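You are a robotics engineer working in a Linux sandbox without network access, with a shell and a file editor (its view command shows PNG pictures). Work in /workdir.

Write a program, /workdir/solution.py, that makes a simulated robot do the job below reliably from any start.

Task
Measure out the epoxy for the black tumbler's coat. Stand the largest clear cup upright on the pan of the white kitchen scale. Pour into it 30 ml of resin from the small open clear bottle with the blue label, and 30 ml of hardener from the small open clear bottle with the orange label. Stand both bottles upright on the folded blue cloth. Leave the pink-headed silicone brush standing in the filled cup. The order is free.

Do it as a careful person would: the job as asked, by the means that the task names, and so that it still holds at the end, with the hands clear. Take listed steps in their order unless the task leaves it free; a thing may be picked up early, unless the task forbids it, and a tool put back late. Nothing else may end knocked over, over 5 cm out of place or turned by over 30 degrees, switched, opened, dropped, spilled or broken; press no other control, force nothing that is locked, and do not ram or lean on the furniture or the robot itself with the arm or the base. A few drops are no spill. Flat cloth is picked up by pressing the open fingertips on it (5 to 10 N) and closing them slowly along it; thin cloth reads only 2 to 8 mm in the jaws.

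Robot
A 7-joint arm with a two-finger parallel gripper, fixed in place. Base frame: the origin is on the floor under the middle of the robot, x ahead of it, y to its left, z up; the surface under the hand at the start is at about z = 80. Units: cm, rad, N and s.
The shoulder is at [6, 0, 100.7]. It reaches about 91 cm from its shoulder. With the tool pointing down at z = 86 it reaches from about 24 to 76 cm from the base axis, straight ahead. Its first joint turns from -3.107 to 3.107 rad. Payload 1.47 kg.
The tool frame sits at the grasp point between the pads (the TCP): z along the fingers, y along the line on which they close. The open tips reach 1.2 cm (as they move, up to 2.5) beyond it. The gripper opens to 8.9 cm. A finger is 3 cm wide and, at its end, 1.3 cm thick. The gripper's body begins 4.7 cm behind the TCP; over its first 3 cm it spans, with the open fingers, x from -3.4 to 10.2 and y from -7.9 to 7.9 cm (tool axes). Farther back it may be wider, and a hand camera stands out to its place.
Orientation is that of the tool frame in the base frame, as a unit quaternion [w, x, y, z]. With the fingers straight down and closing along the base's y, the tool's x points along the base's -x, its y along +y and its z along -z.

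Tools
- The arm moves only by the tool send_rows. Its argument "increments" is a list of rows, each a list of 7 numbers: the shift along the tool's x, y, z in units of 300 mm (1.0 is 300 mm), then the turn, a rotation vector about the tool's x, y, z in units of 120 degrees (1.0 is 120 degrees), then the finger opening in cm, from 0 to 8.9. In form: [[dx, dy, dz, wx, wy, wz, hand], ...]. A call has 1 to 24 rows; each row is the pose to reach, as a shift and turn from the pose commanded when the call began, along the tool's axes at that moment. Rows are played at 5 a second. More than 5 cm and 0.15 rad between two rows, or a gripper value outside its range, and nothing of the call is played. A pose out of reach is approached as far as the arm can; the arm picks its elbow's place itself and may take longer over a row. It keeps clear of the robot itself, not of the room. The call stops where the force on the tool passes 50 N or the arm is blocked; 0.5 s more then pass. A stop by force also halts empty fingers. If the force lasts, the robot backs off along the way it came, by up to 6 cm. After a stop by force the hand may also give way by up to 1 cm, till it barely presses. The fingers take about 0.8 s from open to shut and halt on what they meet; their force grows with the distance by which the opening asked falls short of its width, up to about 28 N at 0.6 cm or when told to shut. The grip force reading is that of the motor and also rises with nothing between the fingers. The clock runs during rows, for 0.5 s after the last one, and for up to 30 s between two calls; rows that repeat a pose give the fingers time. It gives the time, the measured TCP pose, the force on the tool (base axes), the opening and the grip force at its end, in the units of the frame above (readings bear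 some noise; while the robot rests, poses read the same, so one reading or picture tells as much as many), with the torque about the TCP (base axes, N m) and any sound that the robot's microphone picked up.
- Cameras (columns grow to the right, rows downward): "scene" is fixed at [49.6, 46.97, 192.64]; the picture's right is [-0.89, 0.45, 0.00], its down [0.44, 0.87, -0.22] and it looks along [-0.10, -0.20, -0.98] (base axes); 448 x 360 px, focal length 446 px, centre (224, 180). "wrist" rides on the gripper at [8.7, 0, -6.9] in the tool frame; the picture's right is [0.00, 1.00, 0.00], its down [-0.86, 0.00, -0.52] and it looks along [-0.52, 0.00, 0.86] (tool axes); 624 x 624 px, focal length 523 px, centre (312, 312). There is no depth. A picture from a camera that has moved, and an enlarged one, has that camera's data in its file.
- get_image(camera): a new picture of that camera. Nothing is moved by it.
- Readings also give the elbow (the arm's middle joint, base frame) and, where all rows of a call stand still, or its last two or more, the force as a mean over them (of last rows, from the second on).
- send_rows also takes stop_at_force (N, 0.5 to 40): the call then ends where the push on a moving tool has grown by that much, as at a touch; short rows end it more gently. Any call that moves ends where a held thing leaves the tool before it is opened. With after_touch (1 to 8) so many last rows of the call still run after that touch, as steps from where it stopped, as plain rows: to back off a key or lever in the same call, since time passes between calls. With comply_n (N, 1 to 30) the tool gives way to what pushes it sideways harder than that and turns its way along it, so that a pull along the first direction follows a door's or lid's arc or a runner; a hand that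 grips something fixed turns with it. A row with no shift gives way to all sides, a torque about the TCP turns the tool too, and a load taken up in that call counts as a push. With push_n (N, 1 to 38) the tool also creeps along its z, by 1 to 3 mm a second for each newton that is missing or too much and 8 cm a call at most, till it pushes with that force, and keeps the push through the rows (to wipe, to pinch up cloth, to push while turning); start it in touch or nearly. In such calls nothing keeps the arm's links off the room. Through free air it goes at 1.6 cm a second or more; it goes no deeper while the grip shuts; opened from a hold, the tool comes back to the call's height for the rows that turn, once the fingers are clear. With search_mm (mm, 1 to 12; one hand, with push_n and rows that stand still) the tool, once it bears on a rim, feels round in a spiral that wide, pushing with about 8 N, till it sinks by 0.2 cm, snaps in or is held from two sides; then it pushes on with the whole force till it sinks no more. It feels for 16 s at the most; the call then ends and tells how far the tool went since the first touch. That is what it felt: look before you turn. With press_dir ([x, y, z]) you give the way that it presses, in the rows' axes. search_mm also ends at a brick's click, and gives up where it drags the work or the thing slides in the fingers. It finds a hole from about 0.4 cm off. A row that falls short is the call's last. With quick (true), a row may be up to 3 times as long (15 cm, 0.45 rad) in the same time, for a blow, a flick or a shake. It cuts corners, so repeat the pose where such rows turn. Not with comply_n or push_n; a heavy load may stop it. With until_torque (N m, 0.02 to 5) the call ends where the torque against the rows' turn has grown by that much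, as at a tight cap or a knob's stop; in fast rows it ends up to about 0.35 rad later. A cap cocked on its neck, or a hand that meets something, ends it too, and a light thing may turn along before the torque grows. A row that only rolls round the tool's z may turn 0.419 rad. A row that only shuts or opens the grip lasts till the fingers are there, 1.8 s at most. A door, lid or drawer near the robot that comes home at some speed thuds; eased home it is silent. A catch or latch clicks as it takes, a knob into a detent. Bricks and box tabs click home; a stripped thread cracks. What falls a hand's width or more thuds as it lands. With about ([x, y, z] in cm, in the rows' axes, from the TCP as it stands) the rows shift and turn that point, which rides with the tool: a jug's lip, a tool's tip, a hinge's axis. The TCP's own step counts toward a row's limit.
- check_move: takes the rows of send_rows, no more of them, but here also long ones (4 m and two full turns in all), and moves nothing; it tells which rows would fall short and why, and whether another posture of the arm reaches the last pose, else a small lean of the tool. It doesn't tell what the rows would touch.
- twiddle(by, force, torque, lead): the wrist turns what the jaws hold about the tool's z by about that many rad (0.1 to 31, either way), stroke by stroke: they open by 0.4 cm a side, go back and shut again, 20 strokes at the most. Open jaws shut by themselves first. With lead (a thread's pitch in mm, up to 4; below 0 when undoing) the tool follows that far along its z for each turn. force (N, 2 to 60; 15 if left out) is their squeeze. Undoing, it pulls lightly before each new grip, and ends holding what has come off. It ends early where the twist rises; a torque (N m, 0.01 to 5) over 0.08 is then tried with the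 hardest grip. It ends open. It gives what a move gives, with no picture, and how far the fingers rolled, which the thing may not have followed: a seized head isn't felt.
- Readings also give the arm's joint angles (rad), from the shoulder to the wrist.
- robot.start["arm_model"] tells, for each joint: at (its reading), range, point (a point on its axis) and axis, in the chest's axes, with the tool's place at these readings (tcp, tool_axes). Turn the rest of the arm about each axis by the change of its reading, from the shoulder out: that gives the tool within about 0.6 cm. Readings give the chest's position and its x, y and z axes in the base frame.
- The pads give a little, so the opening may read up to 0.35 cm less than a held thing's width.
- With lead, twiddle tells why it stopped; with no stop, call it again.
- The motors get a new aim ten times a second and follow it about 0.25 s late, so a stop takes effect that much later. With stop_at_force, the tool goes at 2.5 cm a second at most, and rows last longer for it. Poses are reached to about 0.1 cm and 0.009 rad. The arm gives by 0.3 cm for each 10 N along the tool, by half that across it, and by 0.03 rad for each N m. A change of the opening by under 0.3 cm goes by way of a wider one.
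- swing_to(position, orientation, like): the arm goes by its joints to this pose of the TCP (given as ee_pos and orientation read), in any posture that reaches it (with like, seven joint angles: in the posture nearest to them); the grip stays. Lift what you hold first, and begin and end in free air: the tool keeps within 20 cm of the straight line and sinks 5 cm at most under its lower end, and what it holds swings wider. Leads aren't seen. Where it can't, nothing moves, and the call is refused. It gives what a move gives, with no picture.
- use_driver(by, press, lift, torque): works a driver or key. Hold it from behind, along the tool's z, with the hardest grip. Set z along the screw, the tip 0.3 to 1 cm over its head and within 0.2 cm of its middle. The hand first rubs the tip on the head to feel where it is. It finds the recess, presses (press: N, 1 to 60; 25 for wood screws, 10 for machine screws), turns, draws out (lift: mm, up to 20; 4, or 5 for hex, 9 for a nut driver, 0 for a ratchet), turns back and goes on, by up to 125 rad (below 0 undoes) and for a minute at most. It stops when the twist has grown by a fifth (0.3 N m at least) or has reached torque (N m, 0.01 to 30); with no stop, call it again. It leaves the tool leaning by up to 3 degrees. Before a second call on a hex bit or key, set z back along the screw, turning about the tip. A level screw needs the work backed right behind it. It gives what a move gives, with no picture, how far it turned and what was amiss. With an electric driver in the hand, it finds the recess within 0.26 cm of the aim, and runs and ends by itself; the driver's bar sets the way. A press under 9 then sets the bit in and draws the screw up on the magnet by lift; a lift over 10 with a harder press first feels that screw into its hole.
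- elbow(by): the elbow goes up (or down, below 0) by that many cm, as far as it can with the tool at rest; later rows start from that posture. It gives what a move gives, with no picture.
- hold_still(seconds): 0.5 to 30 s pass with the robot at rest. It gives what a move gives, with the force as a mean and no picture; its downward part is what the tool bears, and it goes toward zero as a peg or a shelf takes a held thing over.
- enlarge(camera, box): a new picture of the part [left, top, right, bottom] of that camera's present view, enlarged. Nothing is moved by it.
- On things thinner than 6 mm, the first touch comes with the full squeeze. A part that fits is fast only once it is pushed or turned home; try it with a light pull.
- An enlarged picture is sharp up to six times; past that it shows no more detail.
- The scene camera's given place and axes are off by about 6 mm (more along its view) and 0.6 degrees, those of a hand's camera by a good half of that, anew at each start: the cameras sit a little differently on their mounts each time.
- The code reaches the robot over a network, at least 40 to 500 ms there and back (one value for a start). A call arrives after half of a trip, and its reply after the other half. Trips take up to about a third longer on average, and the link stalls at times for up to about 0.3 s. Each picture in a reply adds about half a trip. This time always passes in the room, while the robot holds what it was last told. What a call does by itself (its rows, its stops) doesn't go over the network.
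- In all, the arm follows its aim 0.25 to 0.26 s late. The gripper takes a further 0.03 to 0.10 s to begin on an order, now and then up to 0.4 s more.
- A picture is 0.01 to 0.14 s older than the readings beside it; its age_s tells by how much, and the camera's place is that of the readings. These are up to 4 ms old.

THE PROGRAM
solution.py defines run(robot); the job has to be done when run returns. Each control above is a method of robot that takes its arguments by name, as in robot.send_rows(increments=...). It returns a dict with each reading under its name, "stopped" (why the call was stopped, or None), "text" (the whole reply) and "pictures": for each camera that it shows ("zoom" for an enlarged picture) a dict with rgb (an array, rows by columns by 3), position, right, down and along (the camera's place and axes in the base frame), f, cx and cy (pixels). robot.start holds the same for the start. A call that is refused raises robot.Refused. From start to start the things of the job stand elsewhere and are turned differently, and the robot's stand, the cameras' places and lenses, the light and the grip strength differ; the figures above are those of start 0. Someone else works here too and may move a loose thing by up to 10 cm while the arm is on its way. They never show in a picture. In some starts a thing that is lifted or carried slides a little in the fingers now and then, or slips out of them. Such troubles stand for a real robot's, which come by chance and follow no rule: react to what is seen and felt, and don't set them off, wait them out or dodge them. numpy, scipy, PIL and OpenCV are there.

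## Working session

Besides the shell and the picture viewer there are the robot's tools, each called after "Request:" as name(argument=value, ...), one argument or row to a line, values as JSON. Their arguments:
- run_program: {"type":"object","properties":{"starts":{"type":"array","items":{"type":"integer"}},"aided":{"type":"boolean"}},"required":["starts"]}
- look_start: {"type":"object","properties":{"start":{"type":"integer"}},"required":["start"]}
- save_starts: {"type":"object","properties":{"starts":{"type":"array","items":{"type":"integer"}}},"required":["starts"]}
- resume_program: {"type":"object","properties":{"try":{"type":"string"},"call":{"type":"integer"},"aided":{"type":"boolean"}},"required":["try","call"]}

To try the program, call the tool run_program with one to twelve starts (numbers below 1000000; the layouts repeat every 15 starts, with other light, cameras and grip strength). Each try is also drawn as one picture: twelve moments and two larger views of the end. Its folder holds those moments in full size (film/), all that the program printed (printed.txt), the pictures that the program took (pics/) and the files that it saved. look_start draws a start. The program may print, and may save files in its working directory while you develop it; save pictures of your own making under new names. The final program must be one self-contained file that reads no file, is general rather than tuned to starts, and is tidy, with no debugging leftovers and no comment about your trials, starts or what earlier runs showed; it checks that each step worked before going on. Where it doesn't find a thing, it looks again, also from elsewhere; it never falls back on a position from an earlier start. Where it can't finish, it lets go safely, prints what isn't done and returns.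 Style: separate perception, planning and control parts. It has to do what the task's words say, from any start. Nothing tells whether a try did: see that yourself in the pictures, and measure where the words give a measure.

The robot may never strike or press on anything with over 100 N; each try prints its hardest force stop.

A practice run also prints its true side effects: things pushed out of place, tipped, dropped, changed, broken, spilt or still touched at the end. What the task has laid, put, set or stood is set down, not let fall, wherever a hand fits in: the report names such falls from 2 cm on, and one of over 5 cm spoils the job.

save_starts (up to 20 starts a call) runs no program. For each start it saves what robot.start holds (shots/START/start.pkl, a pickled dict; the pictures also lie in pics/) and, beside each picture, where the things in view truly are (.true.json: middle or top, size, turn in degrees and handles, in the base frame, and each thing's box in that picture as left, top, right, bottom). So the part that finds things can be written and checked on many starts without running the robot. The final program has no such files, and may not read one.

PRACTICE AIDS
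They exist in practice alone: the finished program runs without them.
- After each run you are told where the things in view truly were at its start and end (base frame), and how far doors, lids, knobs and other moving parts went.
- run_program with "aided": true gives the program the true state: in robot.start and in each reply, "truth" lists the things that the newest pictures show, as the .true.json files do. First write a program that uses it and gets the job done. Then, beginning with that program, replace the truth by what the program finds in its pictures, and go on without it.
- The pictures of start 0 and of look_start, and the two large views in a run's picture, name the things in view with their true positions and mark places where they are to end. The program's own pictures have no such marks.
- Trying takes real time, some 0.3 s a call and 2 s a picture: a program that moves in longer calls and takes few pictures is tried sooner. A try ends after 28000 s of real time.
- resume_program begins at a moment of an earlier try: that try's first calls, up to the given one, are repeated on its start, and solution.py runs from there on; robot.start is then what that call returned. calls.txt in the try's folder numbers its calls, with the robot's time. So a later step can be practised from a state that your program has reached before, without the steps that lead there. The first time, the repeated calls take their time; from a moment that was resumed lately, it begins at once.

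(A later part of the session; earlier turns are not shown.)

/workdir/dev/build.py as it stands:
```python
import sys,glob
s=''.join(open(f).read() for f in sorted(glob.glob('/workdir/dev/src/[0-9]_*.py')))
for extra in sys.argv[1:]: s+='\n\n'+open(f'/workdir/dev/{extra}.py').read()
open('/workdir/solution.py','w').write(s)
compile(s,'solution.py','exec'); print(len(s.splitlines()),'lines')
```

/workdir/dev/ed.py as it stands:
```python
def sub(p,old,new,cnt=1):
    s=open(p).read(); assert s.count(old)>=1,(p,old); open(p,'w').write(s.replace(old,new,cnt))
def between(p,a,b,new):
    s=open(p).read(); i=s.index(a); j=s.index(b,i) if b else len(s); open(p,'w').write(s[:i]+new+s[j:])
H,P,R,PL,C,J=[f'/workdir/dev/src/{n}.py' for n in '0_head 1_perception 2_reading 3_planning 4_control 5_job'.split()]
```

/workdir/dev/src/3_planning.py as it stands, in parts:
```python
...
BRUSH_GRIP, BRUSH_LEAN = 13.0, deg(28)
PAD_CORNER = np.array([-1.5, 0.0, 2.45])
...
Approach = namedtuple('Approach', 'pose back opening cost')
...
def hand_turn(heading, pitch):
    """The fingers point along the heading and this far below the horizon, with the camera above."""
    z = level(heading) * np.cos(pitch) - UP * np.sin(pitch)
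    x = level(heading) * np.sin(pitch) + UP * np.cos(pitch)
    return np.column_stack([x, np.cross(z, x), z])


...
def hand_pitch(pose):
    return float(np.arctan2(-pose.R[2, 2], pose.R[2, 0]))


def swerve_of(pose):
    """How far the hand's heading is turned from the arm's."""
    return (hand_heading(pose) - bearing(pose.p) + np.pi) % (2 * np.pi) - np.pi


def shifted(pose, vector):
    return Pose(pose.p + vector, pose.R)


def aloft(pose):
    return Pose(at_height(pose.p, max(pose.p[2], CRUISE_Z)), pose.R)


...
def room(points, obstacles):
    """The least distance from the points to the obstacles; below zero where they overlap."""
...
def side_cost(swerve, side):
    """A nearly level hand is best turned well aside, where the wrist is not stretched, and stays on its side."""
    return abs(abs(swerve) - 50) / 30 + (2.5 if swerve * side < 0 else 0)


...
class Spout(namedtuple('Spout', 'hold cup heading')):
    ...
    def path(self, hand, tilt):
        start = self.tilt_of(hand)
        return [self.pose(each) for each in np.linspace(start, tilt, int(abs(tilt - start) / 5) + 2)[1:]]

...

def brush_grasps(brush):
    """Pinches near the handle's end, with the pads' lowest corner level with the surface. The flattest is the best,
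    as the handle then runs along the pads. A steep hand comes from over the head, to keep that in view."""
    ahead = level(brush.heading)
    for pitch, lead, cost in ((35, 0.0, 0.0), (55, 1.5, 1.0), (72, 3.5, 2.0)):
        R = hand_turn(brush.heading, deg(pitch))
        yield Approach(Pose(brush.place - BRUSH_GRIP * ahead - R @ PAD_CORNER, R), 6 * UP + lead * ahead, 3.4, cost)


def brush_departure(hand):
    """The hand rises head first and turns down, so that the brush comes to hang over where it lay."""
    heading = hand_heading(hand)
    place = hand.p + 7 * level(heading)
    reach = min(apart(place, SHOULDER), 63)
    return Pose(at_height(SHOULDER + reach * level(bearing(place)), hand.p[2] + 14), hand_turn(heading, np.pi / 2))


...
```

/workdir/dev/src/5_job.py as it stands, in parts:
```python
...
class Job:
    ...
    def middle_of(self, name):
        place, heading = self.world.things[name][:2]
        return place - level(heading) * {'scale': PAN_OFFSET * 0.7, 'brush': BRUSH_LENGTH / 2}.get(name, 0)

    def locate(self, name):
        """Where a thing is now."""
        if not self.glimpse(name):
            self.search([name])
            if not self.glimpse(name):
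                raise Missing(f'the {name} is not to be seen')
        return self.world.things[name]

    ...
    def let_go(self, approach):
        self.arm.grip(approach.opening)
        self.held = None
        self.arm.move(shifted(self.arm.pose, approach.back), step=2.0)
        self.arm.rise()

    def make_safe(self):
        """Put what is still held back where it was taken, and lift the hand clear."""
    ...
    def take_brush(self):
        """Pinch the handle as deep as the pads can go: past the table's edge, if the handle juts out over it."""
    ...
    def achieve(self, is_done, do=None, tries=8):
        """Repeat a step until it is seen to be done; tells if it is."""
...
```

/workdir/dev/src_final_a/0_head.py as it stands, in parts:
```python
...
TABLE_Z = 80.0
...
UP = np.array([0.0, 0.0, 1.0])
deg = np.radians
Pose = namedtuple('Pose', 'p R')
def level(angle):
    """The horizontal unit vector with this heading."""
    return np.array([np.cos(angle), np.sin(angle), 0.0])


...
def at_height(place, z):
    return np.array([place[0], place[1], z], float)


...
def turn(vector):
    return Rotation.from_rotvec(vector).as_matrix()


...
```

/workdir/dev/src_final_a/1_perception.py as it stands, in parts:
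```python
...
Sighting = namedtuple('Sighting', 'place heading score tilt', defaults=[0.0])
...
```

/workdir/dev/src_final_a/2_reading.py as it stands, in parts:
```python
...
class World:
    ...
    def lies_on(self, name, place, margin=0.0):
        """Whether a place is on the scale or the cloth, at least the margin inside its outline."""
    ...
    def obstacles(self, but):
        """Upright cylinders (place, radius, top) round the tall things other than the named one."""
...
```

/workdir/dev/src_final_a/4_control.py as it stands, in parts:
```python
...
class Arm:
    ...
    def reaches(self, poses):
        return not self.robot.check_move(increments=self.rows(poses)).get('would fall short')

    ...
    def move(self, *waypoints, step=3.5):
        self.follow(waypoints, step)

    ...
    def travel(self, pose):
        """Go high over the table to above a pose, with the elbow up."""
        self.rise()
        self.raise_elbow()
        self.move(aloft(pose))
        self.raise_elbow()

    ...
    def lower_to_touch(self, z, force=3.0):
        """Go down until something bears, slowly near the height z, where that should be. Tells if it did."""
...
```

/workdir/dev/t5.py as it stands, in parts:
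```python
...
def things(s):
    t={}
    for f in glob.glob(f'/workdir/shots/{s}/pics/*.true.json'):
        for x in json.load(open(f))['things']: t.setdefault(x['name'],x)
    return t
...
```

View /workdir/view/p306.png

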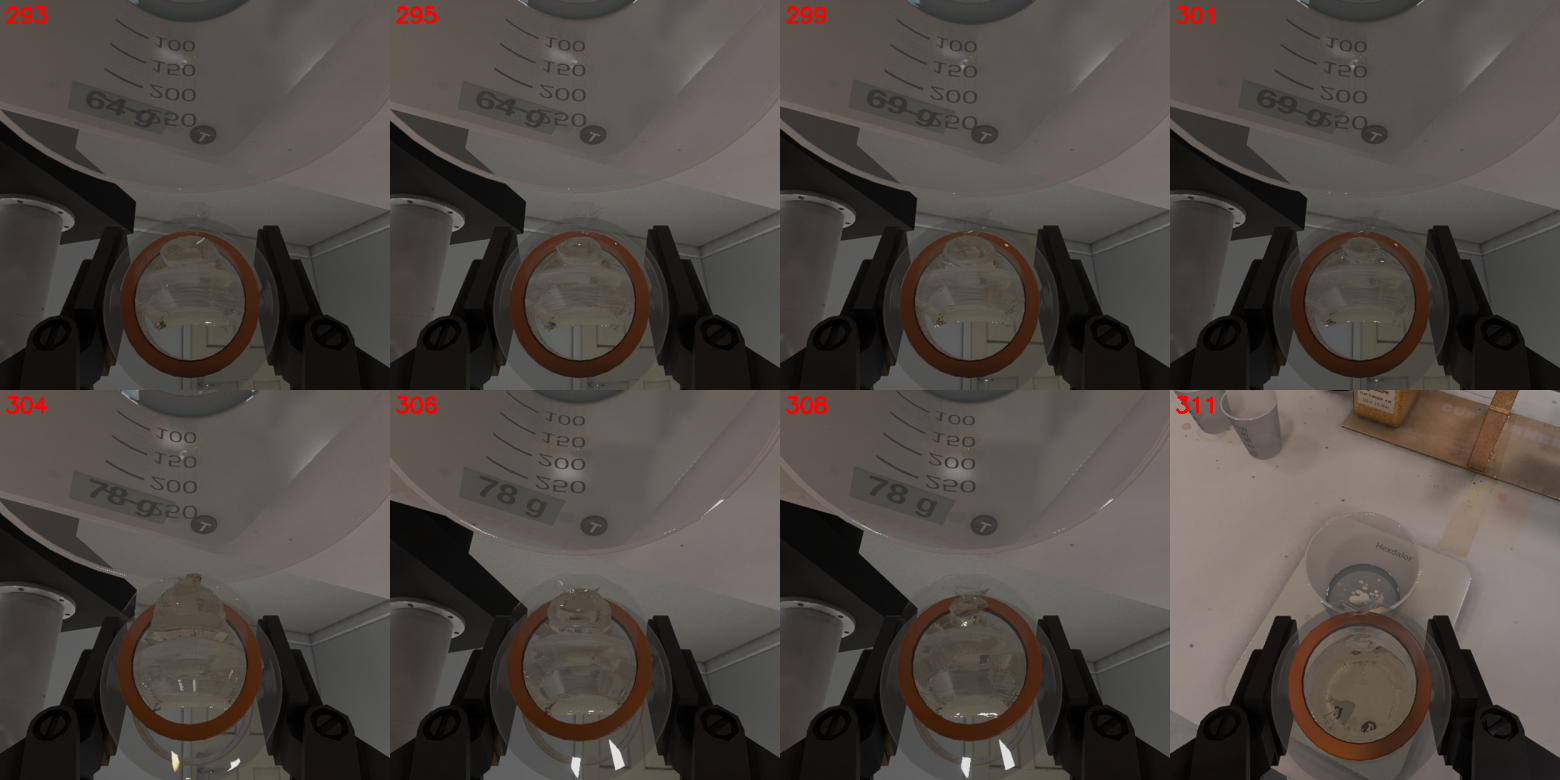

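```bash
cd /workdir; cat > dev/exp8.py <<'E'
def _run(robot):
    job=Job(robot); a=job.arm
    steps=list(job.steps())
    for k in (0,1): print(steps[k][0],job.achieve(*steps[k][1:]))
    rng=np.random.default_rng(int(abs(robot.start['ee_pos'][0]*1000+robot.start['ee_pos'][1]*77)))
    b0=job.locate('brush'); mid0=job.middle_of('brush'); h0=b0.heading
    for cycle in range(4):
        try:
            job.make_safe()
            hold=job.take_brush(); hand=job.grasp.pose; b=job.world.things['brush']
            for _ in range(500):
                mid=mid0+rng.uniform(3,16)*level(h0)+rng.uniform(-10,8)*level(h0-np.pi/2)
                h=h0+deg(rng.uniform(-1,1)*(25,60,110,180)[cycle])
                tip=mid+7.75*level(h); way=tip-np.outer(np.arange(-2,22,1.5),level(h))
                if room(way,job.world.obstacles(but='brush'))<6 or any(job.world.lies_on('scale',w,-3) for w in way): continue
                yaw=turn(UP*(h-b.heading)); pose=Pose(tip+yaw@(hand.p-b.place),yaw@hand.R)
                pose=Pose(at_height(pose.p,max(pose.p[2],TABLE_Z-(pose.R@PAD_CORNER)[2])),pose.R)
                if a.reaches([aloft(pose),pose]): break
            else: print('no place'); pose=hand; tip=b.place; h=b.heading
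            a.travel(pose); a.move(shifted(pose,2*UP)); a.lower_to_touch(pose.p[2])
            job.let_go(Approach(pose,6*UP,3.4,0)); job.world.things['brush']=Sighting(at_height(tip,TABLE_Z),h,0.3)
            print(cycle,'took with pitch %.0f'%np.degrees(hold.pitch),'depth %.2f'%(TABLE_Z-(hand.p+hand.R@PAD_CORNER)[2]),'laid at',tip,'turned %.0f'%np.degrees(h-h0))
        except Setback as e: print(cycle,'Setback',e)
    print(steps[4][0],job.achieve(*steps[4][1:]), 'pitch %.0f'%np.degrees(hand_pitch(job.grasp.pose)))
E
python3 dev/build.py log exp8
```

```text
1615 lines
```

Request:
run_program(
  starts=[306,205,3,9,12,418],
  aided=true,
)

```text
start 306: the program ran to its end; ended at 268 s after 191 calls; force stops 0; side effects: none; picture: runs/043_start306/film.png
truly, at the start (base frame, cm): large mixing cup middle [60.3, 16.1, 84.5], turned -69.0 degrees; kitchen scale pan top [43.0, 28.9, 81.8], turned -45.0 degrees; fast resin bottle middle [22.0, 35.5, 86.9], turned 171.0 degrees; folded cleaning cloth middle [11.2, 50.0, 81.0], turned -42.0 degrees; fast hardener bottle middle [72.1, 7.2, 86.9], turned -75.0 degrees; silicone brush middle [60.6, -4.4, 80.5], turned -45.0 degrees; big cup top [60.3, 16.1, 80.4], turned -69.0 degrees
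truly, at the end (base frame, cm): large mixing cup middle [42.9, 29.2, 86.3], turned -45.0 degrees; kitchen scale pan top [43.0, 28.9, 81.8], turned -45.0 degrees; fast resin bottle middle [22.0, 35.5, 86.9], turned 171.0 degrees; folded cleaning cloth middle [11.2, 50.0, 81.0], turned -42.0 degrees; fast hardener bottle middle [72.1, 7.2, 86.9], turned -75.0 degrees; silicone brush middle [69.0, -6.9, 80.5], turned -98.0 degrees; big cup top [42.9, 29.2, 82.2], turned -45.0 degrees; ink bottle cap middle [89.2, 4.9, 87.3], turned -41.0 degrees; ink bottle cap middle [92.8, 0.7, 87.3], turned -26.0 degrees; white ink bottle middle [89.2, 4.9, 84.3], turned -41.0 degrees; teal ink bottle middle [92.8, 0.7, 84.3], turned -26.0 degrees; ink bottle cap middle [96.8, -3.3, 87.3], turned -25.0 degrees; blue ink bottle middle [96.8, -3.3, 84.3], turned -25.0 degrees; ink bottle cap middle [96.9, 8.8, 87.3], turned -44.0 degrees; ink bottle cap middle [101.3, -7.4, 87.3], turned -44.0 degrees; red ink bottle middle [96.9, 8.8, 84.3], turned -44.0 degrees
truly, parts that move: turner switch turns from -12 (shut) to 12 (open) degrees: -12 at the start, -12 to -12 on the way, -12 at the end; drive socket turns from 0 (shut) to 360 (open) degrees: 0 at the start, 0 to 0 on the way, 0 at the end; kitchen scale tare button slides from 0 (shut) to 2 (open) mm: -0 at the start, -0 to -0 on the way, -0 at the end
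find the things True
stand the cup on the scale True
0 took with pitch 35 depth 0.85 laid at [63.11 14.46 80.  ] turned 12
1 took with pitch 35 depth 0.00 laid at [62.98 13.62 80.  ] turned 25
2 took with pitch 35 depth 0.00 laid at [76.56 -7.99 80.  ] turned -56
3 Setback the arm fell short of its aim
Setback: the arm fell short of its aim
Setback: the arm fell short of its aim
Setback: the arm fell short of its aim
Setback: the arm fell short of its aim
Setback: the arm fell short of its aim
Setback: the arm fell short of its aim
Setback: the arm fell short of its aim
Setback: the arm fell short of its aim
stand the brush in the cup False pitch 35

start 205: the program ran to its end; ended at 323 s after 208 calls; force stops 0; side effects: none; picture: runs/043_start205/film.png
truly, at the start (base frame, cm): large mixing cup middle [64.3, 22.5, 84.5], turned 78.0 degrees; kitchen scale pan top [43.0, 35.9, 81.8], turned -45.0 degrees; fast resin bottle middle [34.0, 47.9, 86.9], turned -18.0 degrees; folded cleaning cloth middle [17.4, 56.2, 81.0], turned 145.0 degrees; fast hardener bottle middle [53.6, 11.5, 86.9], turned 131.0 degrees; silicone brush middle [60.6, 2.7, 80.5], turned -45.0 degrees; big cup top [64.3, 22.5, 80.4], turned 78.0 degrees; kitchen scale tare button middle [39.5, 24.7, 81.9], slid to -0.0 (shut 0.0, open 0.2); kitchen scale middle [41.7, 34.7, 80.9], turned -45.0 degrees
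truly, at the end (base frame, cm): large mixing cup middle [43.1, 36.4, 86.3], turned 114.0 degrees; kitchen scale pan top [43.0, 35.9, 81.8], turned -45.0 degrees; fast resin bottle middle [34.0, 47.9, 86.9], turned -18.0 degrees; folded cleaning cloth middle [17.4, 56.2, 81.0], turned 145.0 degrees; fast hardener bottle middle [53.6, 11.5, 86.9], turned 131.0 degrees; silicone brush middle [41.1, 37.6, 89.2], turned -125.0 degrees; big cup top [43.1, 36.4, 82.2], turned 114.0 degrees; kitchen scale middle [41.7, 34.7, 80.9], turned -45.0 degrees; kitchen scale tare button middle [39.5, 24.7, 81.9], slid to -0.0 (shut 0.0, open 0.2); mixing cup middle [38.5, 62.6, 83.3], turned -48.0 degrees; turner switch middle [56.2, 63.9, 94.1], turned to -12.0 degrees (shut -12.0, open 12.0); drive socket middle [59.9, 60.4, 89.6], turned to 0.0 degrees (shut 0.0, open 360.0); cup turner middle [64.7, 55.4, 86.9], turned -45.0 degrees; turner arm middle [71.0, 49.2, 89.6], turned 135.0 degrees; mixing cup middle [33.2, 69.3, 83.3], turned -63.0 degrees
truly, parts that move: kitchen scale tare button slides from 0 (shut) to 2 (open) mm: -0 at the start, -0 to -0 on the way, -0 at the end; turner switch turns from -12 (shut) to 12 (open) degrees: -12 at the start, -12 to -12 on the way, -12 at the end; drive socket turns from 0 (shut) to 360 (open) degrees: 0 at the start, 0 to 0 on the way, 0 at the end
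find the things True
stand the cup on the scale True
0 Setback stopped in row 6: the held thing left the tool; the commanded pose is now the measured one
1 took with pitch 35 depth -0.01 laid at [72.7  9.  80. ] turned -16
2 took with pitch 35 depth -0.03 laid at [66.49 26.35 80.  ] turned 34
3 took with pitch 35 depth -0.03 laid at [70.86  7.64 80.  ] turned -103
stand the brush in the cup True pitch 55

start 3: the program ran to its end; ended at 320 s after 199 calls; force stops 0; side effects: none; picture: runs/043_start3/film.png
truly, at the start (base frame, cm): large mixing cup middle [55.4, 24.0, 84.5], turned -67.0 degrees; kitchen scale pan top [46.5, 39.5, 81.8], turned -45.0 degrees; fast resin bottle middle [39.1, 52.4, 86.9], turned 12.0 degrees; folded cleaning cloth middle [18.9, 59.1, 81.0], turned -170.0 degrees; fast hardener bottle middle [60.3, 11.8, 86.9], turned 82.0 degrees; silicone brush middle [64.1, 6.2, 80.5], turned -45.0 degrees; big cup top [55.4, 24.0, 80.4], turned -67.0 degrees; kitchen scale tare button middle [43.1, 28.2, 81.9], slid to -0.0 (shut 0.0, open 0.2)
truly, at the end (base frame, cm): large mixing cup middle [46.8, 40.7, 86.3], turned -34.0 degrees; kitchen scale pan top [46.5, 39.5, 81.8], turned -45.0 degrees; fast resin bottle middle [39.1, 52.4, 86.9], turned 12.0 degrees; folded cleaning cloth middle [18.9, 59.1, 81.0], turned -170.0 degrees; fast hardener bottle middle [60.3, 11.8, 86.9], turned 82.0 degrees; silicone brush middle [44.9, 41.5, 89.0], turned -108.0 degrees; big cup top [46.8, 40.7, 82.2], turned -34.0 degrees; kitchen scale middle [45.2, 38.2, 80.9], turned -45.0 degrees; kitchen scale tare button middle [43.1, 28.2, 81.9], slid to -0.0 (shut 0.0, open 0.2); turner switch middle [59.8, 67.4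, 94.1], turned to -12.0 degrees (shut -12.0, open 12.0); mixing cup middle [42.0, 66.1, 83.3], turned -48.0 degrees; drive socket middle [63.4, 63.9, 89.6], turned to 0.0 degrees (shut 0.0, open 360.0); cup turner middle [68.3, 58.9, 86.9], turned -45.0 degrees; turner arm middle [74.6, 52.7, 89.6], turned 135.0 degrees; mixing cup middle [36.7, 72.8, 83.3], turned -63.0 degrees
truly, parts that move: kitchen scale tare button slides from 0 (shut) to 2 (open) mm: -0 at the start, -0 to -0 on the way, -0 at the end; turner switch turns from -12 (shut) to 12 (open) degrees: -12 at the start, -12 to -12 on the way, -12 at the end; drive socket turns from 0 (shut) to 360 (open) degrees: 0 at the start, 0 to 0 on the way, 0 at the end
find the things True
stand the cup on the scale True
0 took with pitch 35 depth 1.08 laid at [79.23 12.3  80.  ] turned 1
1 took with pitch 35 depth -0.02 laid at [76.11 10.63 80.  ] turned -16
2 Setback the brush is not in the fingers
3 took with pitch 35 depth -0.03 laid at [73.77 17.29 80.  ] turned 15
stand the brush in the cup True pitch 35

start 9: the program ran to its end; ended at 292 s after 223 calls; force stops 0; side effects: none; picture: runs/043_start9/film.png
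truly, at the start (base frame, cm): large mixing cup middle [72.0, 24.6, 84.5], turned 41.0 degrees; kitchen scale pan top [50.0, 35.9, 81.8], turned -45.0 degrees; fast resin bottle middle [37.6, 43.7, 86.9], turned -15.0 degrees; folded cleaning cloth middle [18.1, 56.4, 81.0], turned 48.0 degrees; fast hardener bottle middle [62.2, 27.5, 86.9], turned 57.0 degrees; silicone brush middle [67.7, 2.7, 80.5], turned -45.0 degrees; big cup top [72.0, 24.6, 80.4], turned 41.0 degrees; kitchen scale tare button middle [46.6, 24.7, 81.9], slid to -0.0 (shut 0.0, open 0.2); kitchen scale middle [48.8, 34.7, 80.9], turned -45.0 degrees
truly, at the end (base frame, cm): large mixing cup middle [50.2, 36.0, 86.3], turned 40.0 degrees; fast resin bottle middle [37.6, 43.7, 86.9], turned -15.0 degrees; folded cleaning cloth middle [18.1, 56.4, 81.0], turned 48.0 degrees; fast hardener bottle middle [60.3, 30.5, 86.9], turned 54.0 degrees; silicone brush middle [48.4, 36.7, 88.9], turned -114.0 degrees; big cup top [50.2, 36.0, 82.2], turned 40.0 degrees; kitchen scale middle [48.8, 34.7, 80.9], turned -45.0 degrees; kitchen scale tare button middle [46.6, 24.7, 81.9], slid to -0.0 (shut 0.0, open 0.2); mixing cup middle [45.6, 62.6, 83.3], turned -48.0 degrees; turner switch middle [63.3, 63.9, 94.1], turned to -12.0 degrees (shut -12.0, open 12.0); drive socket middle [66.9, 60.4, 89.6], turned to 0.0 degrees (shut 0.0, open 360.0); cup turner middle [71.8, 55.4, 86.9], turned -45.0 degrees; turner arm middle [78.1, 49.2, 89.6], turned 135.0 degrees; mixing cup middle [40.3, 69.3, 83.3], turned -63.0 degrees
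truly, parts that move: kitchen scale tare button slides from 0 (shut) to 2 (open) mm: -0 at the start, -0 to -0 on the way, -0 at the end; turner switch turns from -12 (shut) to 12 (open) degrees: -12 at the start, -12 to -12 on the way, -12 at the end; drive socket turns from 0 (shut) to 360 (open) degrees: 0 at the start, 0 to 0 on the way, 0 at the end
find the things True
stand the cup on the scale True
0 took with pitch 35 depth 1.21 laid at [82.04 12.98 80.  ] turned -7
1 took with pitch 35 depth 0.01 laid at [87.68 12.98 80.  ] turned -9
2 took with pitch 35 depth -0.01 laid at [81.76 19.43 80.  ] turned -34
3 took with pitch 35 depth -0.03 laid at [70.97 16.93 80.  ] turned 22
stand the brush in the cup True pitch 35

start 12: the program ran to its end; ended at 320 s after 210 calls; force stops 0; side effects: none; picture: runs/043_start12/film.png
truly, at the start (base frame, cm): large mixing cup middle [47.9, 24.3, 84.5], turned 130.0 degrees; kitchen scale pan top [35.9, 35.9, 81.8], turned -45.0 degrees; fast resin bottle middle [18.7, 41.2, 86.9], turned -176.0 degrees; folded cleaning cloth middle [8.1, 57.1, 81.0], turned -61.0 degrees; fast hardener bottle middle [50.0, 9.8, 86.9], turned 143.0 degrees; silicone brush middle [53.5, 2.7, 80.5], turned -45.0 degrees; big cup top [47.9, 24.3, 80.4], turned 130.0 degrees; kitchen scale middle [34.6, 34.7, 80.9], turned -45.0 degrees; turner switch middle [49.2, 63.9, 94.1], turned to -12.0 degrees (shut -12.0, open 12.0); kitchen scale tare button middle [32.4, 24.7, 81.9], slid to -0.0 (shut 0.0, open 0.2); drive socket middle [52.8, 60.4, 89.6], turned to 0.0 degrees (shut 0.0, open 360.0); mixing cup middle [31.4, 62.6, 83.3], turned -48.0 degrees; cup turner middle [57.7, 55.4, 86.9], turned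 -45.0 degrees; turner arm middle [64.0, 49.2, 89.6], turned 135.0 degrees; mixing cup middle [26.1, 69.3, 83.3], turned -63.0 degrees; black tumbler middle [71.8, 41.4, 89.5], turned 135.0 degrees
truly, at the end (base frame, cm): large mixing cup middle [36.1, 36.2, 86.3], turned 145.0 degrees; kitchen scale pan top [35.9, 35.9, 81.8], turned -45.0 degrees; fast resin bottle middle [18.7, 41.2, 86.9], turned -176.0 degrees; folded cleaning cloth middle [8.1, 57.1, 81.0], turned -61.0 degrees; fast hardener bottle middle [50.0, 9.8, 86.9], turned 143.0 degrees; silicone brush middle [34.3, 37.1, 89.0], turned -117.0 degrees; big cup top [36.1, 36.2, 82.2], turned 145.0 degrees; kitchen scale tare button middle [32.4, 24.7, 81.9], slid to -0.0 (shut 0.0, open 0.2); kitchen scale middle [34.6, 34.7, 80.9], turned -45.0 degrees; turner switch middle [49.2, 63.9, 94.1], turned to -12.0 degrees (shut -12.0, open 12.0); mixing cup middle [31.4, 62.6, 83.3], turned -48.0 degrees; drive socket middle [52.8, 60.4, 89.6], turned to 0.0 degrees (shut 0.0, open 360.0); cup turner middle [57.7, 55.4, 86.9], turned -45.0 degrees; turner arm middle [64.0, 49.2, 89.6], turned 135.0 degrees; mixing cup middle [26.1, 69.3, 83.3], turned -63.0 degrees; black tumbler middle [71.8, 41.4, 89.5], turned 135.0 degrees
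truly, parts that move: turner switch turns from -12 (shut) to 12 (open) degrees: -12 at the start, -12 to -12 on the way, -12 at the end; kitchen scale tare button slides from 0 (shut) to 2 (open) mm: -0 at the start, -0 to -0 on the way, -0 at the end; drive socket turns from 0 (shut) to 360 (open) degrees: 0 at the start, 0 to 0 on the way, 0 at the end
find the things True
stand the cup on the scale True
0 took with pitch 35 depth 0.74 laid at [65.62  5.98 80.  ] turned -7
1 Setback stopped in row 9: the held thing left the tool; the commanded pose is now the measured one
2 took with pitch 35 depth -0.01 laid at [66.29 16.67 80.  ] turned 30
3 took with pitch 35 depth -0.02 laid at [70.38  2.59 80.  ] turned -115
stand the brush in the cup True pitch 35

start 418: the program ran to its end; ended at 293 s after 206 calls; force stops 0; side effects: none; picture: runs/043_start418/film.png
truly, at the start (base frame, cm): large mixing cup middle [58.5, 23.4, 84.5], turned 149.0 degrees; kitchen scale pan top [43.0, 28.9, 81.8], turned -45.0 degrees; fast resin bottle middle [35.8, 46.1, 86.9], turned -7.0 degrees; folded cleaning cloth middle [15.6, 49.4, 81.0], turned -136.0 degrees; fast hardener bottle middle [50.4, 4.1, 86.9], turned -4.0 degrees; silicone brush middle [60.6, -4.4, 80.5], turned -45.0 degrees; big cup top [58.5, 23.4, 80.4], turned 149.0 degrees; kitchen scale tare button middle [39.5, 17.6, 81.9], slid to -0.0 (shut 0.0, open 0.2)
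truly, at the end (base frame, cm): large mixing cup middle [44.4, 29.1, 86.3], turned 150.0 degrees; kitchen scale pan top [43.0, 28.9, 81.8], turned -45.0 degrees; fast resin bottle middle [35.8, 46.1, 86.9], turned -7.0 degrees; folded cleaning cloth middle [15.6, 49.4, 81.0], turned -136.0 degrees; fast hardener bottle middle [50.4, 4.1, 86.9], turned -4.0 degrees; silicone brush middle [42.7, 30.2, 89.0], turned -116.0 degrees; big cup top [44.4, 29.1, 82.2], turned 150.0 degrees; kitchen scale middle [41.7, 27.6, 80.9], turned -45.0 degrees; kitchen scale tare button middle [39.5, 17.6, 81.9], slid to -0.0 (shut 0.0, open 0.2); turner switch middle [56.2, 56.8, 94.1], turned to -12.0 degrees (shut -12.0, open 12.0); mixing cup middle [38.5, 55.5, 83.3], turned -48.0 degrees; drive socket middle [59.9, 53.3, 89.6], turned to 0.0 degrees (shut 0.0, open 360.0); cup turner middle [64.7, 48.3, 86.9], turned -45.0 degrees; turner arm middle [71.0, 42.1, 89.6], turned 135.0 degrees; mixing cup middle [33.2, 62.2, 83.3], turned -63.0 degrees; black tumbler middle [78.9, 34.3, 89.5], turned 135.0 degrees
truly, parts that move: kitchen scale tare button slides from 0 (shut) to 2 (open) mm: -0 at the start, -0 to -0 on the way, -0 at the end; turner switch turns from -12 (shut) to 12 (open) degrees: -12 at the start, -12 to -12 on the way, -12 at the end; drive socket turns from 0 (shut) to 360 (open) degrees: 0 at the start, 0 to 0 on the way, 0 at the end
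find the things True
stand the cup on the scale True
0 took with pitch 35 depth 0.86 laid at [73.24  2.24 80.  ] turned -22
1 took with pitch 35 depth -0.02 laid at [77.09 10.19 80.  ] turned 32
2 took with pitch 35 depth -0.01 laid at [77.02  9.3  80.  ] turned 12
3 took with pitch 35 depth -0.02 laid at [75.7   8.71 80.  ] turned 23
stand the brush in the cup True pitch 35
```

```bash
cd /workdir; f(){ grep -v -E "image|^[<>] (drift|weigh)"; }; echo == 306; tac runs/043_start306/log.txt | head -28 | tac | f | cut -c1-230; echo == 3; awk '/^> take brush/{n++} n==2' runs/043_start3/log.txt | tail -32 | f | cut -c1-200;  awk '/^> take brush/{n++} n==3' runs/043_start3/log.txt | head -16 | f | cut -c1-200; echo == 205;  awk '/^> take brush/{n++} n==1' runs/043_start205/log.txt | head -14 | f | cut -c1-200; echo == 12;  awk '/^> take brush/{n++} n==2' runs/043_start12/log.txt | head -14 | f | cut -c1-200
```

```text
== 306
    TRUE silicone brush [68.6 -6.8 95.4] -> [68.4 -6.8 96.3] -90.0 51
  #176 send_ n=2 t=246.8 p=[64.71, -6.33, 101.96] o=1.09 F=[0.1, -0.2, -0.1] q=[-3.06 -1.11  1.67  0.44 -1.78 -1.66  2.91]   SHORT row 1 (row 1: joint 1, 6 at its end (1 is at the shoulder); short by 1.1 cm and 0.0 rad) ELB 113.09
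> make_safe
  #177 hold_ n=0 t=247.8 p=[64.72, -6.32, 101.98] o=1.09 F=[-0.1, -0.7, -0.1] q=[-3.06 -1.11  1.67  0.44 -1.78 -1.66  2.91]   ELB 113.09
  #178 send_ n=1 t=248.6 p=[64.68, -6.31, 102.42] o=1.09 F=[-0.4, 0.5, -0.7] q=[-3.05 -1.1   1.66  0.45 -1.78 -1.66  2.9 ]   SHORT row 1 (row 1: joint 1, 6 at its end (1 is at the shoulder); short by 2.6 cm and 0.0 rad) ELB 113.43
> make_safe
  #179 hold_ n=0 t=249.6 p=[64.68, -6.31, 102.47] o=1.09 F=[0.1, -0.1, -0.8] q=[-3.05 -1.1   1.66  0.45 -1.78 -1.66  2.9 ]   ELB 113.43
    TRUE silicone brush [68.4 -6.8 96.9] -> [68.2 -6.8 97.7] -90.0 52
  #180 send_ n=1 t=250.4 p=[64.45, -6.24, 103.33] o=1.09 F=[-0.2, 0.1, 0.2] q=[-3.05 -1.09  1.65  0.46 -1.78 -1.67  2.9 ]   SHORT row 1 (row 1: joint 1, 6 at its end (1 is at the shoulder); short by 1.8 cm and 0.0 rad) ELB 113.94
> make_safe
  #181 hold_ n=0 t=251.5 p=[64.46, -6.25, 103.29] o=1.09 F=[-0.1, 0.3, -0.6] q=[-3.05 -1.09  1.65  0.46 -1.78 -1.67  2.9 ]   ELB 113.94
    TRUE silicone brush [68.2 -6.8 97.7] -> [68.1 -6.8 98.5] -90.0 52
  #182 send_ n=1 t=252.3 p=[64.24, -6.3, 104.04] o=1.09 F=[-0.2, 0.5, -0.4] q=[-3.06 -1.08  1.66  0.44 -1.79 -1.67  2.91]   SHORT row 1 (row 1: joint 1, 6 at its end (1 is at the shoulder); short by 0.9 cm and 0.0 rad) ELB 114.18
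    TRUE silicone brush [68.1 -6.8 98.5] -> [ 70.6  -7.2 101.8] -98.0 89
  #183 send_ n=6 t=254.5 p=[64.22, -6.3, 103.96] o=1.09 F=[-1.4, -0.6, -0.3] q=[-2.03 -0.54  1.48  2.07 -1.52 -0.61  1.77]   ELB 126.04
  #184 elbow n=0 t=255.6 p=[64.25, -6.22, 103.93] o=1.09 F=[0.4, -0.1, 0.4] q=[-2.02 -0.27  1.61  2.05 -1.74 -0.37  1.83]   SHORT row 1 ELB 128.65
    TRUE silicone brush [ 70.6  -7.2 101.8] -> [ 69.   -6.8 103.1] -98.0 90
  #185 send_ n=1 t=256.5 p=[62.57, -5.88, 105.17] o=1.09 F=[-0.5, -1.0, 0.6] q=[-1.79 -0.27  1.38  2.09 -1.8  -0.38  1.89]   ELB 129.18
  #186 elbow n=0 t=257.6 p=[62.61, -5.92, 105.13] o=1.09 F=[0.1, -2.4, 0.5] q=[-1.81 -0.15  1.48  2.   -2.19 -0.29  2.23]   SHORT row 1 ELB 129.77
    TRUE silicone brush [ 69.   -6.8 103. ] -> [68.9 -6.8 84.3] -98.0 89
  #187 send_ n=6 t=260.0 p=[62.54, -5.98, 86.47] o=1.09 F=[0.2, -0.1, -0.4] q=[-1.39  0.74  1.26  2.28 -2.49  0.53  1.93]   ELB 121.46
    TRUE silicone brush [68.9 -6.8 84.3] -> [69.  -6.9 80.6] -98.0 90
  #188 send_ n=17 t=263.4 p=[62.63, -6.02, 82.66] o=1.09 F=[-1.0, 0.1, 1.0] q=[-1.33  0.85  1.19  2.27 -2.61  0.61  1.96] stopped in row 14: the force on the tool changed by as much as was asked; the commanded pose now lies on the
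  #189 send_ n=2 t=264.7 p=[62.64, -6.03, 82.67] o=3.39 F=[-0.2, -0.4, 0.8] q=[-1.33  0.84  1.18  2.27 -2.59  0.6   1.95]   ELB 118.67
  #190 send_ n=3 t=265.9 p=[62.63, -6.01, 88.73] o=3.39 F=[0.0, -0.8, -0.3] q=[-1.43  0.68  1.31  2.27 -2.4   0.48  1.88]   ELB 122.6
  #191 send_ n=5 t=267.6 p=[62.55, -5.85, 105.01] o=3.39 F=[0.8, 1.0, -0.2] q=[-2.05  0.29  1.89  2.25 -1.48  0.15  1.24]   ELB 129.29
> brush_is_in_cup
< brush_is_in_cup False
== 3
    TRUE silicone brush [ 69.6   6.8 102.7] -> [69.6  6.7 82.2] -60.0 87
  #115 send_ n=6 t=189.1 p=[63.97, 3.57, 84.55] o=1.12 F=[0.0, 0.8, -0.2] q=[ 0.2   0.34 -0.22  2.19  2.1   0.54 -2.42]   ELB 126.42
    TRUE silicone brush [69.6  6.7 82.2] -> [69.6  6.9 80.6] -60.0 89
  #116 send_ n=13 t=192.0 p=[63.98, 3.69, 82.68] o=1.12 F=[0.2, 0.0, 0.9] q=[ 0.24  0.39 -0.27  2.18  2.15  0.59 -2.47] stopped in row 11: the force on the tool changed by as much as was asked; the co
  #117 send_ n=2 t=193.5 p=[64.05, 3.73, 82.64] o=3.4 F=[0.0, -0.2, -0.9] q=[ 0.24  0.39 -0.27  2.18  2.15  0.59 -2.47]   ELB 125.61
  #118 send_ n=3 t=194.8 p=[63.95, 3.79, 88.75] o=3.4 F=[-0.8, -0.5, -0.3] q=[ 0.25  0.24 -0.26  2.2   1.98  0.5  -2.29]   ELB 127.93
  #119 send_ n=5 t=196.8 p=[63.97, 3.78, 104.82] o=3.4 F=[-1.5, -0.4, -0.2] q=[ 0.26 -0.07 -0.23  2.19  1.28  0.4  -1.57]   ELB 130.3
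> make_safe
  #120 swing n=0 t=199.4 p=[63.34, 6.22, 105.95] o=3.4 F=[-0.5, -0.4, 1.3] q=[ 0.2  -0.04 -0.09  2.04 -0.    0.61 -0.  ]   ELB 130.15
  #121 send_ n=2 t=201.2 p=[63.35, 6.22, 105.96] o=8.86 F=[0.7, 0.7, 0.3] q=[ 0.2  -0.04 -0.09  2.04 -0.    0.61 -0.  ]   ELB 130.15
    saw hardener [60.26 11.85 80.  ] s=1.00 err=0.06 | brush [76.26 10.7  80.  ] s=0.30 err=0.18  1.9s
> choose brush
< choose (array([64.08,  3.5 , 82.63]), 27, 0.0)
  #124 send_ n=5 t=206.0 p=[63.99, 3.55, 105.03] o=3.35 F=[-0.5, 0.5, -0.1] q=[ 0.32 -0.07 -0.31  2.18  1.25  0.43 -1.56]   ELB 130.06
    saw brush [76.27 10.7  80.  ] s=0.30 err=0.18 (of ('brush',)) 0.4s
  #126 send_ n=5 t=208.6 p=[64.08, 3.45, 88.74] o=3.35 F=[-0.3, -0.8, 0.0] q=[ 0.2   0.24 -0.22  2.2   1.94  0.51 -2.27]   ELB 127.81
    saw brush [76.25 10.68 80.  ] s=0.30 err=0.18 (of ('brush',)) 0.2s
  #128 send_ n=2 t=210.4 p=[64.1, 3.39, 86.16] o=3.35 F=[-0.4, -0.2, 0.7] q=[ 0.19  0.3  -0.22  2.19  2.    0.55 -2.36]   ELB 127.09
    saw brush [76.26 10.67 80.  ] s=0.30 err=0.16 (of ('brush',)) 0.2s
  #130 send_ n=2 t=212.2 p=[64.2, 3.55, 83.78] o=3.35 F=[0.4, -0.3, -0.6] q=[ 0.19  0.36 -0.22  2.18  2.08  0.57 -2.43]   ELB 125.98
  #131 send_ n=1 t=213.1 p=[64.07, 3.47, 83.88] o=3.35 F=[-1.2, 0.2, -0.1] q=[ 0.19  0.36 -0.23  2.18  2.08  0.57 -2.42]   ELB 126.35
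  #132 send_ n=13 t=215.2 p=[64.07, 3.41, 82.66] o=3.35 F=[0.1, 0.4, 0.8] q=[ 0.18  0.39 -0.23  2.17  2.1   0.59 -2.46] stopped in row 7: the force on the tool changed by as much as was asked; the com
> take brush
  #133 send_ n=2 t=216.7 p=[64.07, 3.42, 82.68] o=1.08 F=[-0.7, 0.2, 0.0] q=[ 0.18  0.39 -0.23  2.17  2.1   0.59 -2.46]   ELB 125.97
> brush_hold
< brush_hold Hold(point=array([ 6.36,  0.  , 12.86]), pitch=0.6115711408639729)
> lift
  #135 send_ n=2 t=218.2 p=[64.03, 3.39, 84.66] o=0.0 F=[0.4, 0.2, -0.1] q=[ 0.19  0.34 -0.23  2.19  2.05  0.56 -2.4 ]   ELB 126.53
> make_safe
  #136 hold_ n=0 t=219.5 p=[64.05, 3.39, 84.65] o=0.0 F=[-0.5, 0.1, 0.1] q=[ 0.19  0.34 -0.23  2.19  2.05  0.56 -2.4 ]   ELB 126.49
  #137 send_ n=2 t=221.2 p=[64.05, 3.39, 84.66] o=3.41 F=[-0.5, 1.0, 0.3] q=[ 0.19  0.34 -0.23  2.19  2.05  0.56 -2.4 ]   ELB 126.74
  #138 send_ n=3 t=222.5 p=[64.18, 3.47, 90.71] o=3.41 F=[0.7, -0.6, 0.3] q=[ 0.2   0.2  -0.22  2.2   1.86  0.49 -2.19]   ELB 128.58
  #139 send_ n=5 t=224.5 p=[64.13, 3.43, 105.06] o=3.41 F=[0.8, -0.1, -0.5] q=[ 0.21 -0.06 -0.21  2.17  1.26  0.44 -1.56]   ELB 130.42
  #140 swing n=0 t=227.2 p=[63.57, 6.19, 106.0] o=3.41 F=[-0.2, 0.1, -0.7] q=[ 0.17 -0.03 -0.07  2.02 -0.01  0.61  0.  ]   ELB 130.04
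  #141 send_ n=2 t=228.9 p=[63.56, 6.19, 105.98] o=8.85 F=[-0.6, 1.0, -0.2] q=[ 0.17 -0.03 -0.07  2.02 -0.01  0.61  0.  ]   ELB 130.04
    saw hardener [60.22 11.87 80.  ] s=1.00 err=0.10 | brush [76.13 10.44 80.  ] s=0.30 err=0.19  2.1s
== 205
> take brush
  #76 send_ n=2 t=125.1 p=[56.02, -2.01, 81.82] o=1.07 F=[-0.6, -0.3, 0.5] q=[-0.05  0.3  -0.26  2.35  1.67  0.88 -2.5 ]   ELB 127.31
> brush_hold
< brush_hold Hold(point=array([ 7.09,  0.  , 12.39]), pitch=0.6126217617349372)
> lift
    TRUE silicone brush [60.6  2.7 80.6] -> [60.7  2.6 82.6] -44.0 89
  #78 send_ n=2 t=126.4 p=[56.09, -2.12, 83.86] o=1.07 F=[-0.2, -0.7, 0.1] q=[-0.05  0.24 -0.26  2.35  1.62  0.87 -2.44]   ELB 127.81
    TRUE silicone brush [60.7  2.6 82.6] -> [62.7  5.1 98.8] -52.0 34
  #79 send_ n=12 t=129.6 p=[60.78, 3.12, 104.91] o=1.07 F=[0.0, -0.6, -0.4] q=[ 0.29  0.25 -0.28  1.5   0.07  1.4  -0.79]   ELB 127.76
    TRUE silicone brush [62.7  5.1 98.8] -> [ 73.3  11.8 103.6] -28.0 86
  #81 send_ n=9 t=132.2 p=[70.24, 5.95, 105.18] o=1.07 F=[0.6, 0.3, 0.4] q=[-0.04  0.34 -0.14  1.63  1.11  1.12 -1.76]   ELB 126.52
    TRUE silicone brush [ 73.3  11.8 103.6] -> [74.8 13.2 80.6] -20.0 90
  #82 send_ n=6 t=134.4 p=[69.87, 6.14, 84.38] o=0.0 F=[-0.4, -1.2, 0.4] q=[-0.06  0.62 -0.09  1.75  1.36  0.96 -2.19] stopped in row 6: the held thing left the tool; the commanded pose is now the mea
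== 12
> take brush
  #107 send_ n=2 t=172.6 p=[55.02, -3.21, 82.67] o=1.07 F=[-0.7, -2.3, 1.7] q=[ 0.01  0.24 -0.33  2.4   1.72  0.85 -2.49]   ELB 128.24
> brush_hold
< brush_hold Hold(point=array([ 6.37,  0.  , 12.7 ]), pitch=0.6179545304471761)
> lift
    TRUE silicone brush [59.8  0.9 80.5] -> [59.8  1.1 82.5] -49.0 90
  #109 send_ n=2 t=174.0 p=[54.97, -3.11, 84.64] o=1.07 F=[-0.1, -0.2, -1.4] q=[ 0.02  0.18 -0.33  2.42  1.67  0.82 -2.43]   ELB 128.64
    TRUE silicone brush [59.8  1.1 82.5] -> [59.8  1.1 80.6] -50.0 90
  #110 send_ n=12 t=176.3 p=[59.65, 1.02, 95.74] o=0.03 F=[-1.3, 2.0, 1.0] q=[ 0.28  0.19 -0.3   1.87  0.13  1.03 -0.79] stopped in row 9: the held thing left the tool; the commanded pose is now the m
> make_safe
  #111 hold_ n=0 t=177.5 p=[59.64, 0.79, 95.6] o=0.03 F=[0.3, 0.0, 0.2] q=[ 0.27  0.19 -0.3   1.87  0.13  1.03 -0.79]   ELB 128.54
  #112 send_ n=2 t=178.9 p=[59.65, 0.79, 95.6] o=3.4 F=[0.1, -0.7, 0.1] q=[ 0.27  0.19 -0.3   1.87  0.13  1.03 -0.79]   ELB 128.54
  #113 send_ n=3 t=180.1 p=[59.59, 0.75, 101.58] o=3.4 F=[-0.4, -1.2, 0.3] q=[ 0.27  0.15 -0.3   1.75  0.11  1.19 -0.77]   ELB 128.79
```

```bash
cd /workdir; python3 - <<'E'
import sys; sys.path.insert(0,'/workdir/dev')
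from ed import *
between(PL,"def brush_grasps(brush):","def brush_departure(",'''def brush_pinch(brush, pitch):
    """A pinch near the handle's end, with the pads' lowest corner level with the surface."""
    R = hand_turn(brush.heading, pitch)
    return Pose(brush.place - BRUSH_GRIP * level(brush.heading) - R @ PAD_CORNER, R)


def brush_grasps(brush):
    """A flat hand has the handle run along its pads, which holds best; a steep one suits any heading, and comes from
    over the head to keep that in view."""
    flat, steep = (brush_pinch(brush, deg(pitch)) for pitch in (35, 72))
    return [Approach(flat, 6 * UP, 3.4, side_cost(np.degrees(swerve_of(flat)), 0)),
            Approach(steep, 6 * UP + 3.5 * level(brush.heading), 3.4, 0.8)]


''')
sub('/workdir/dev/exp8.py',"(25,60,110,180)","(60,90,130,180)")
sub('/workdir/dev/exp8.py',"pose=Pose(at_height(pose.p,max(pose.p[2],TABLE_Z-(pose.R@PAD_CORNER)[2])),pose.R)","pose=Pose(at_height(pose.p,max(pose.p[2],TABLE_Z-(pose.R@PAD_CORNER)[2])),pose.R)\n                if hold.pitch<1 and abs(swerve_of(pose))<deg(25): continue")
E
python3 dev/build.py log exp8
```

```text
1621 lines
```

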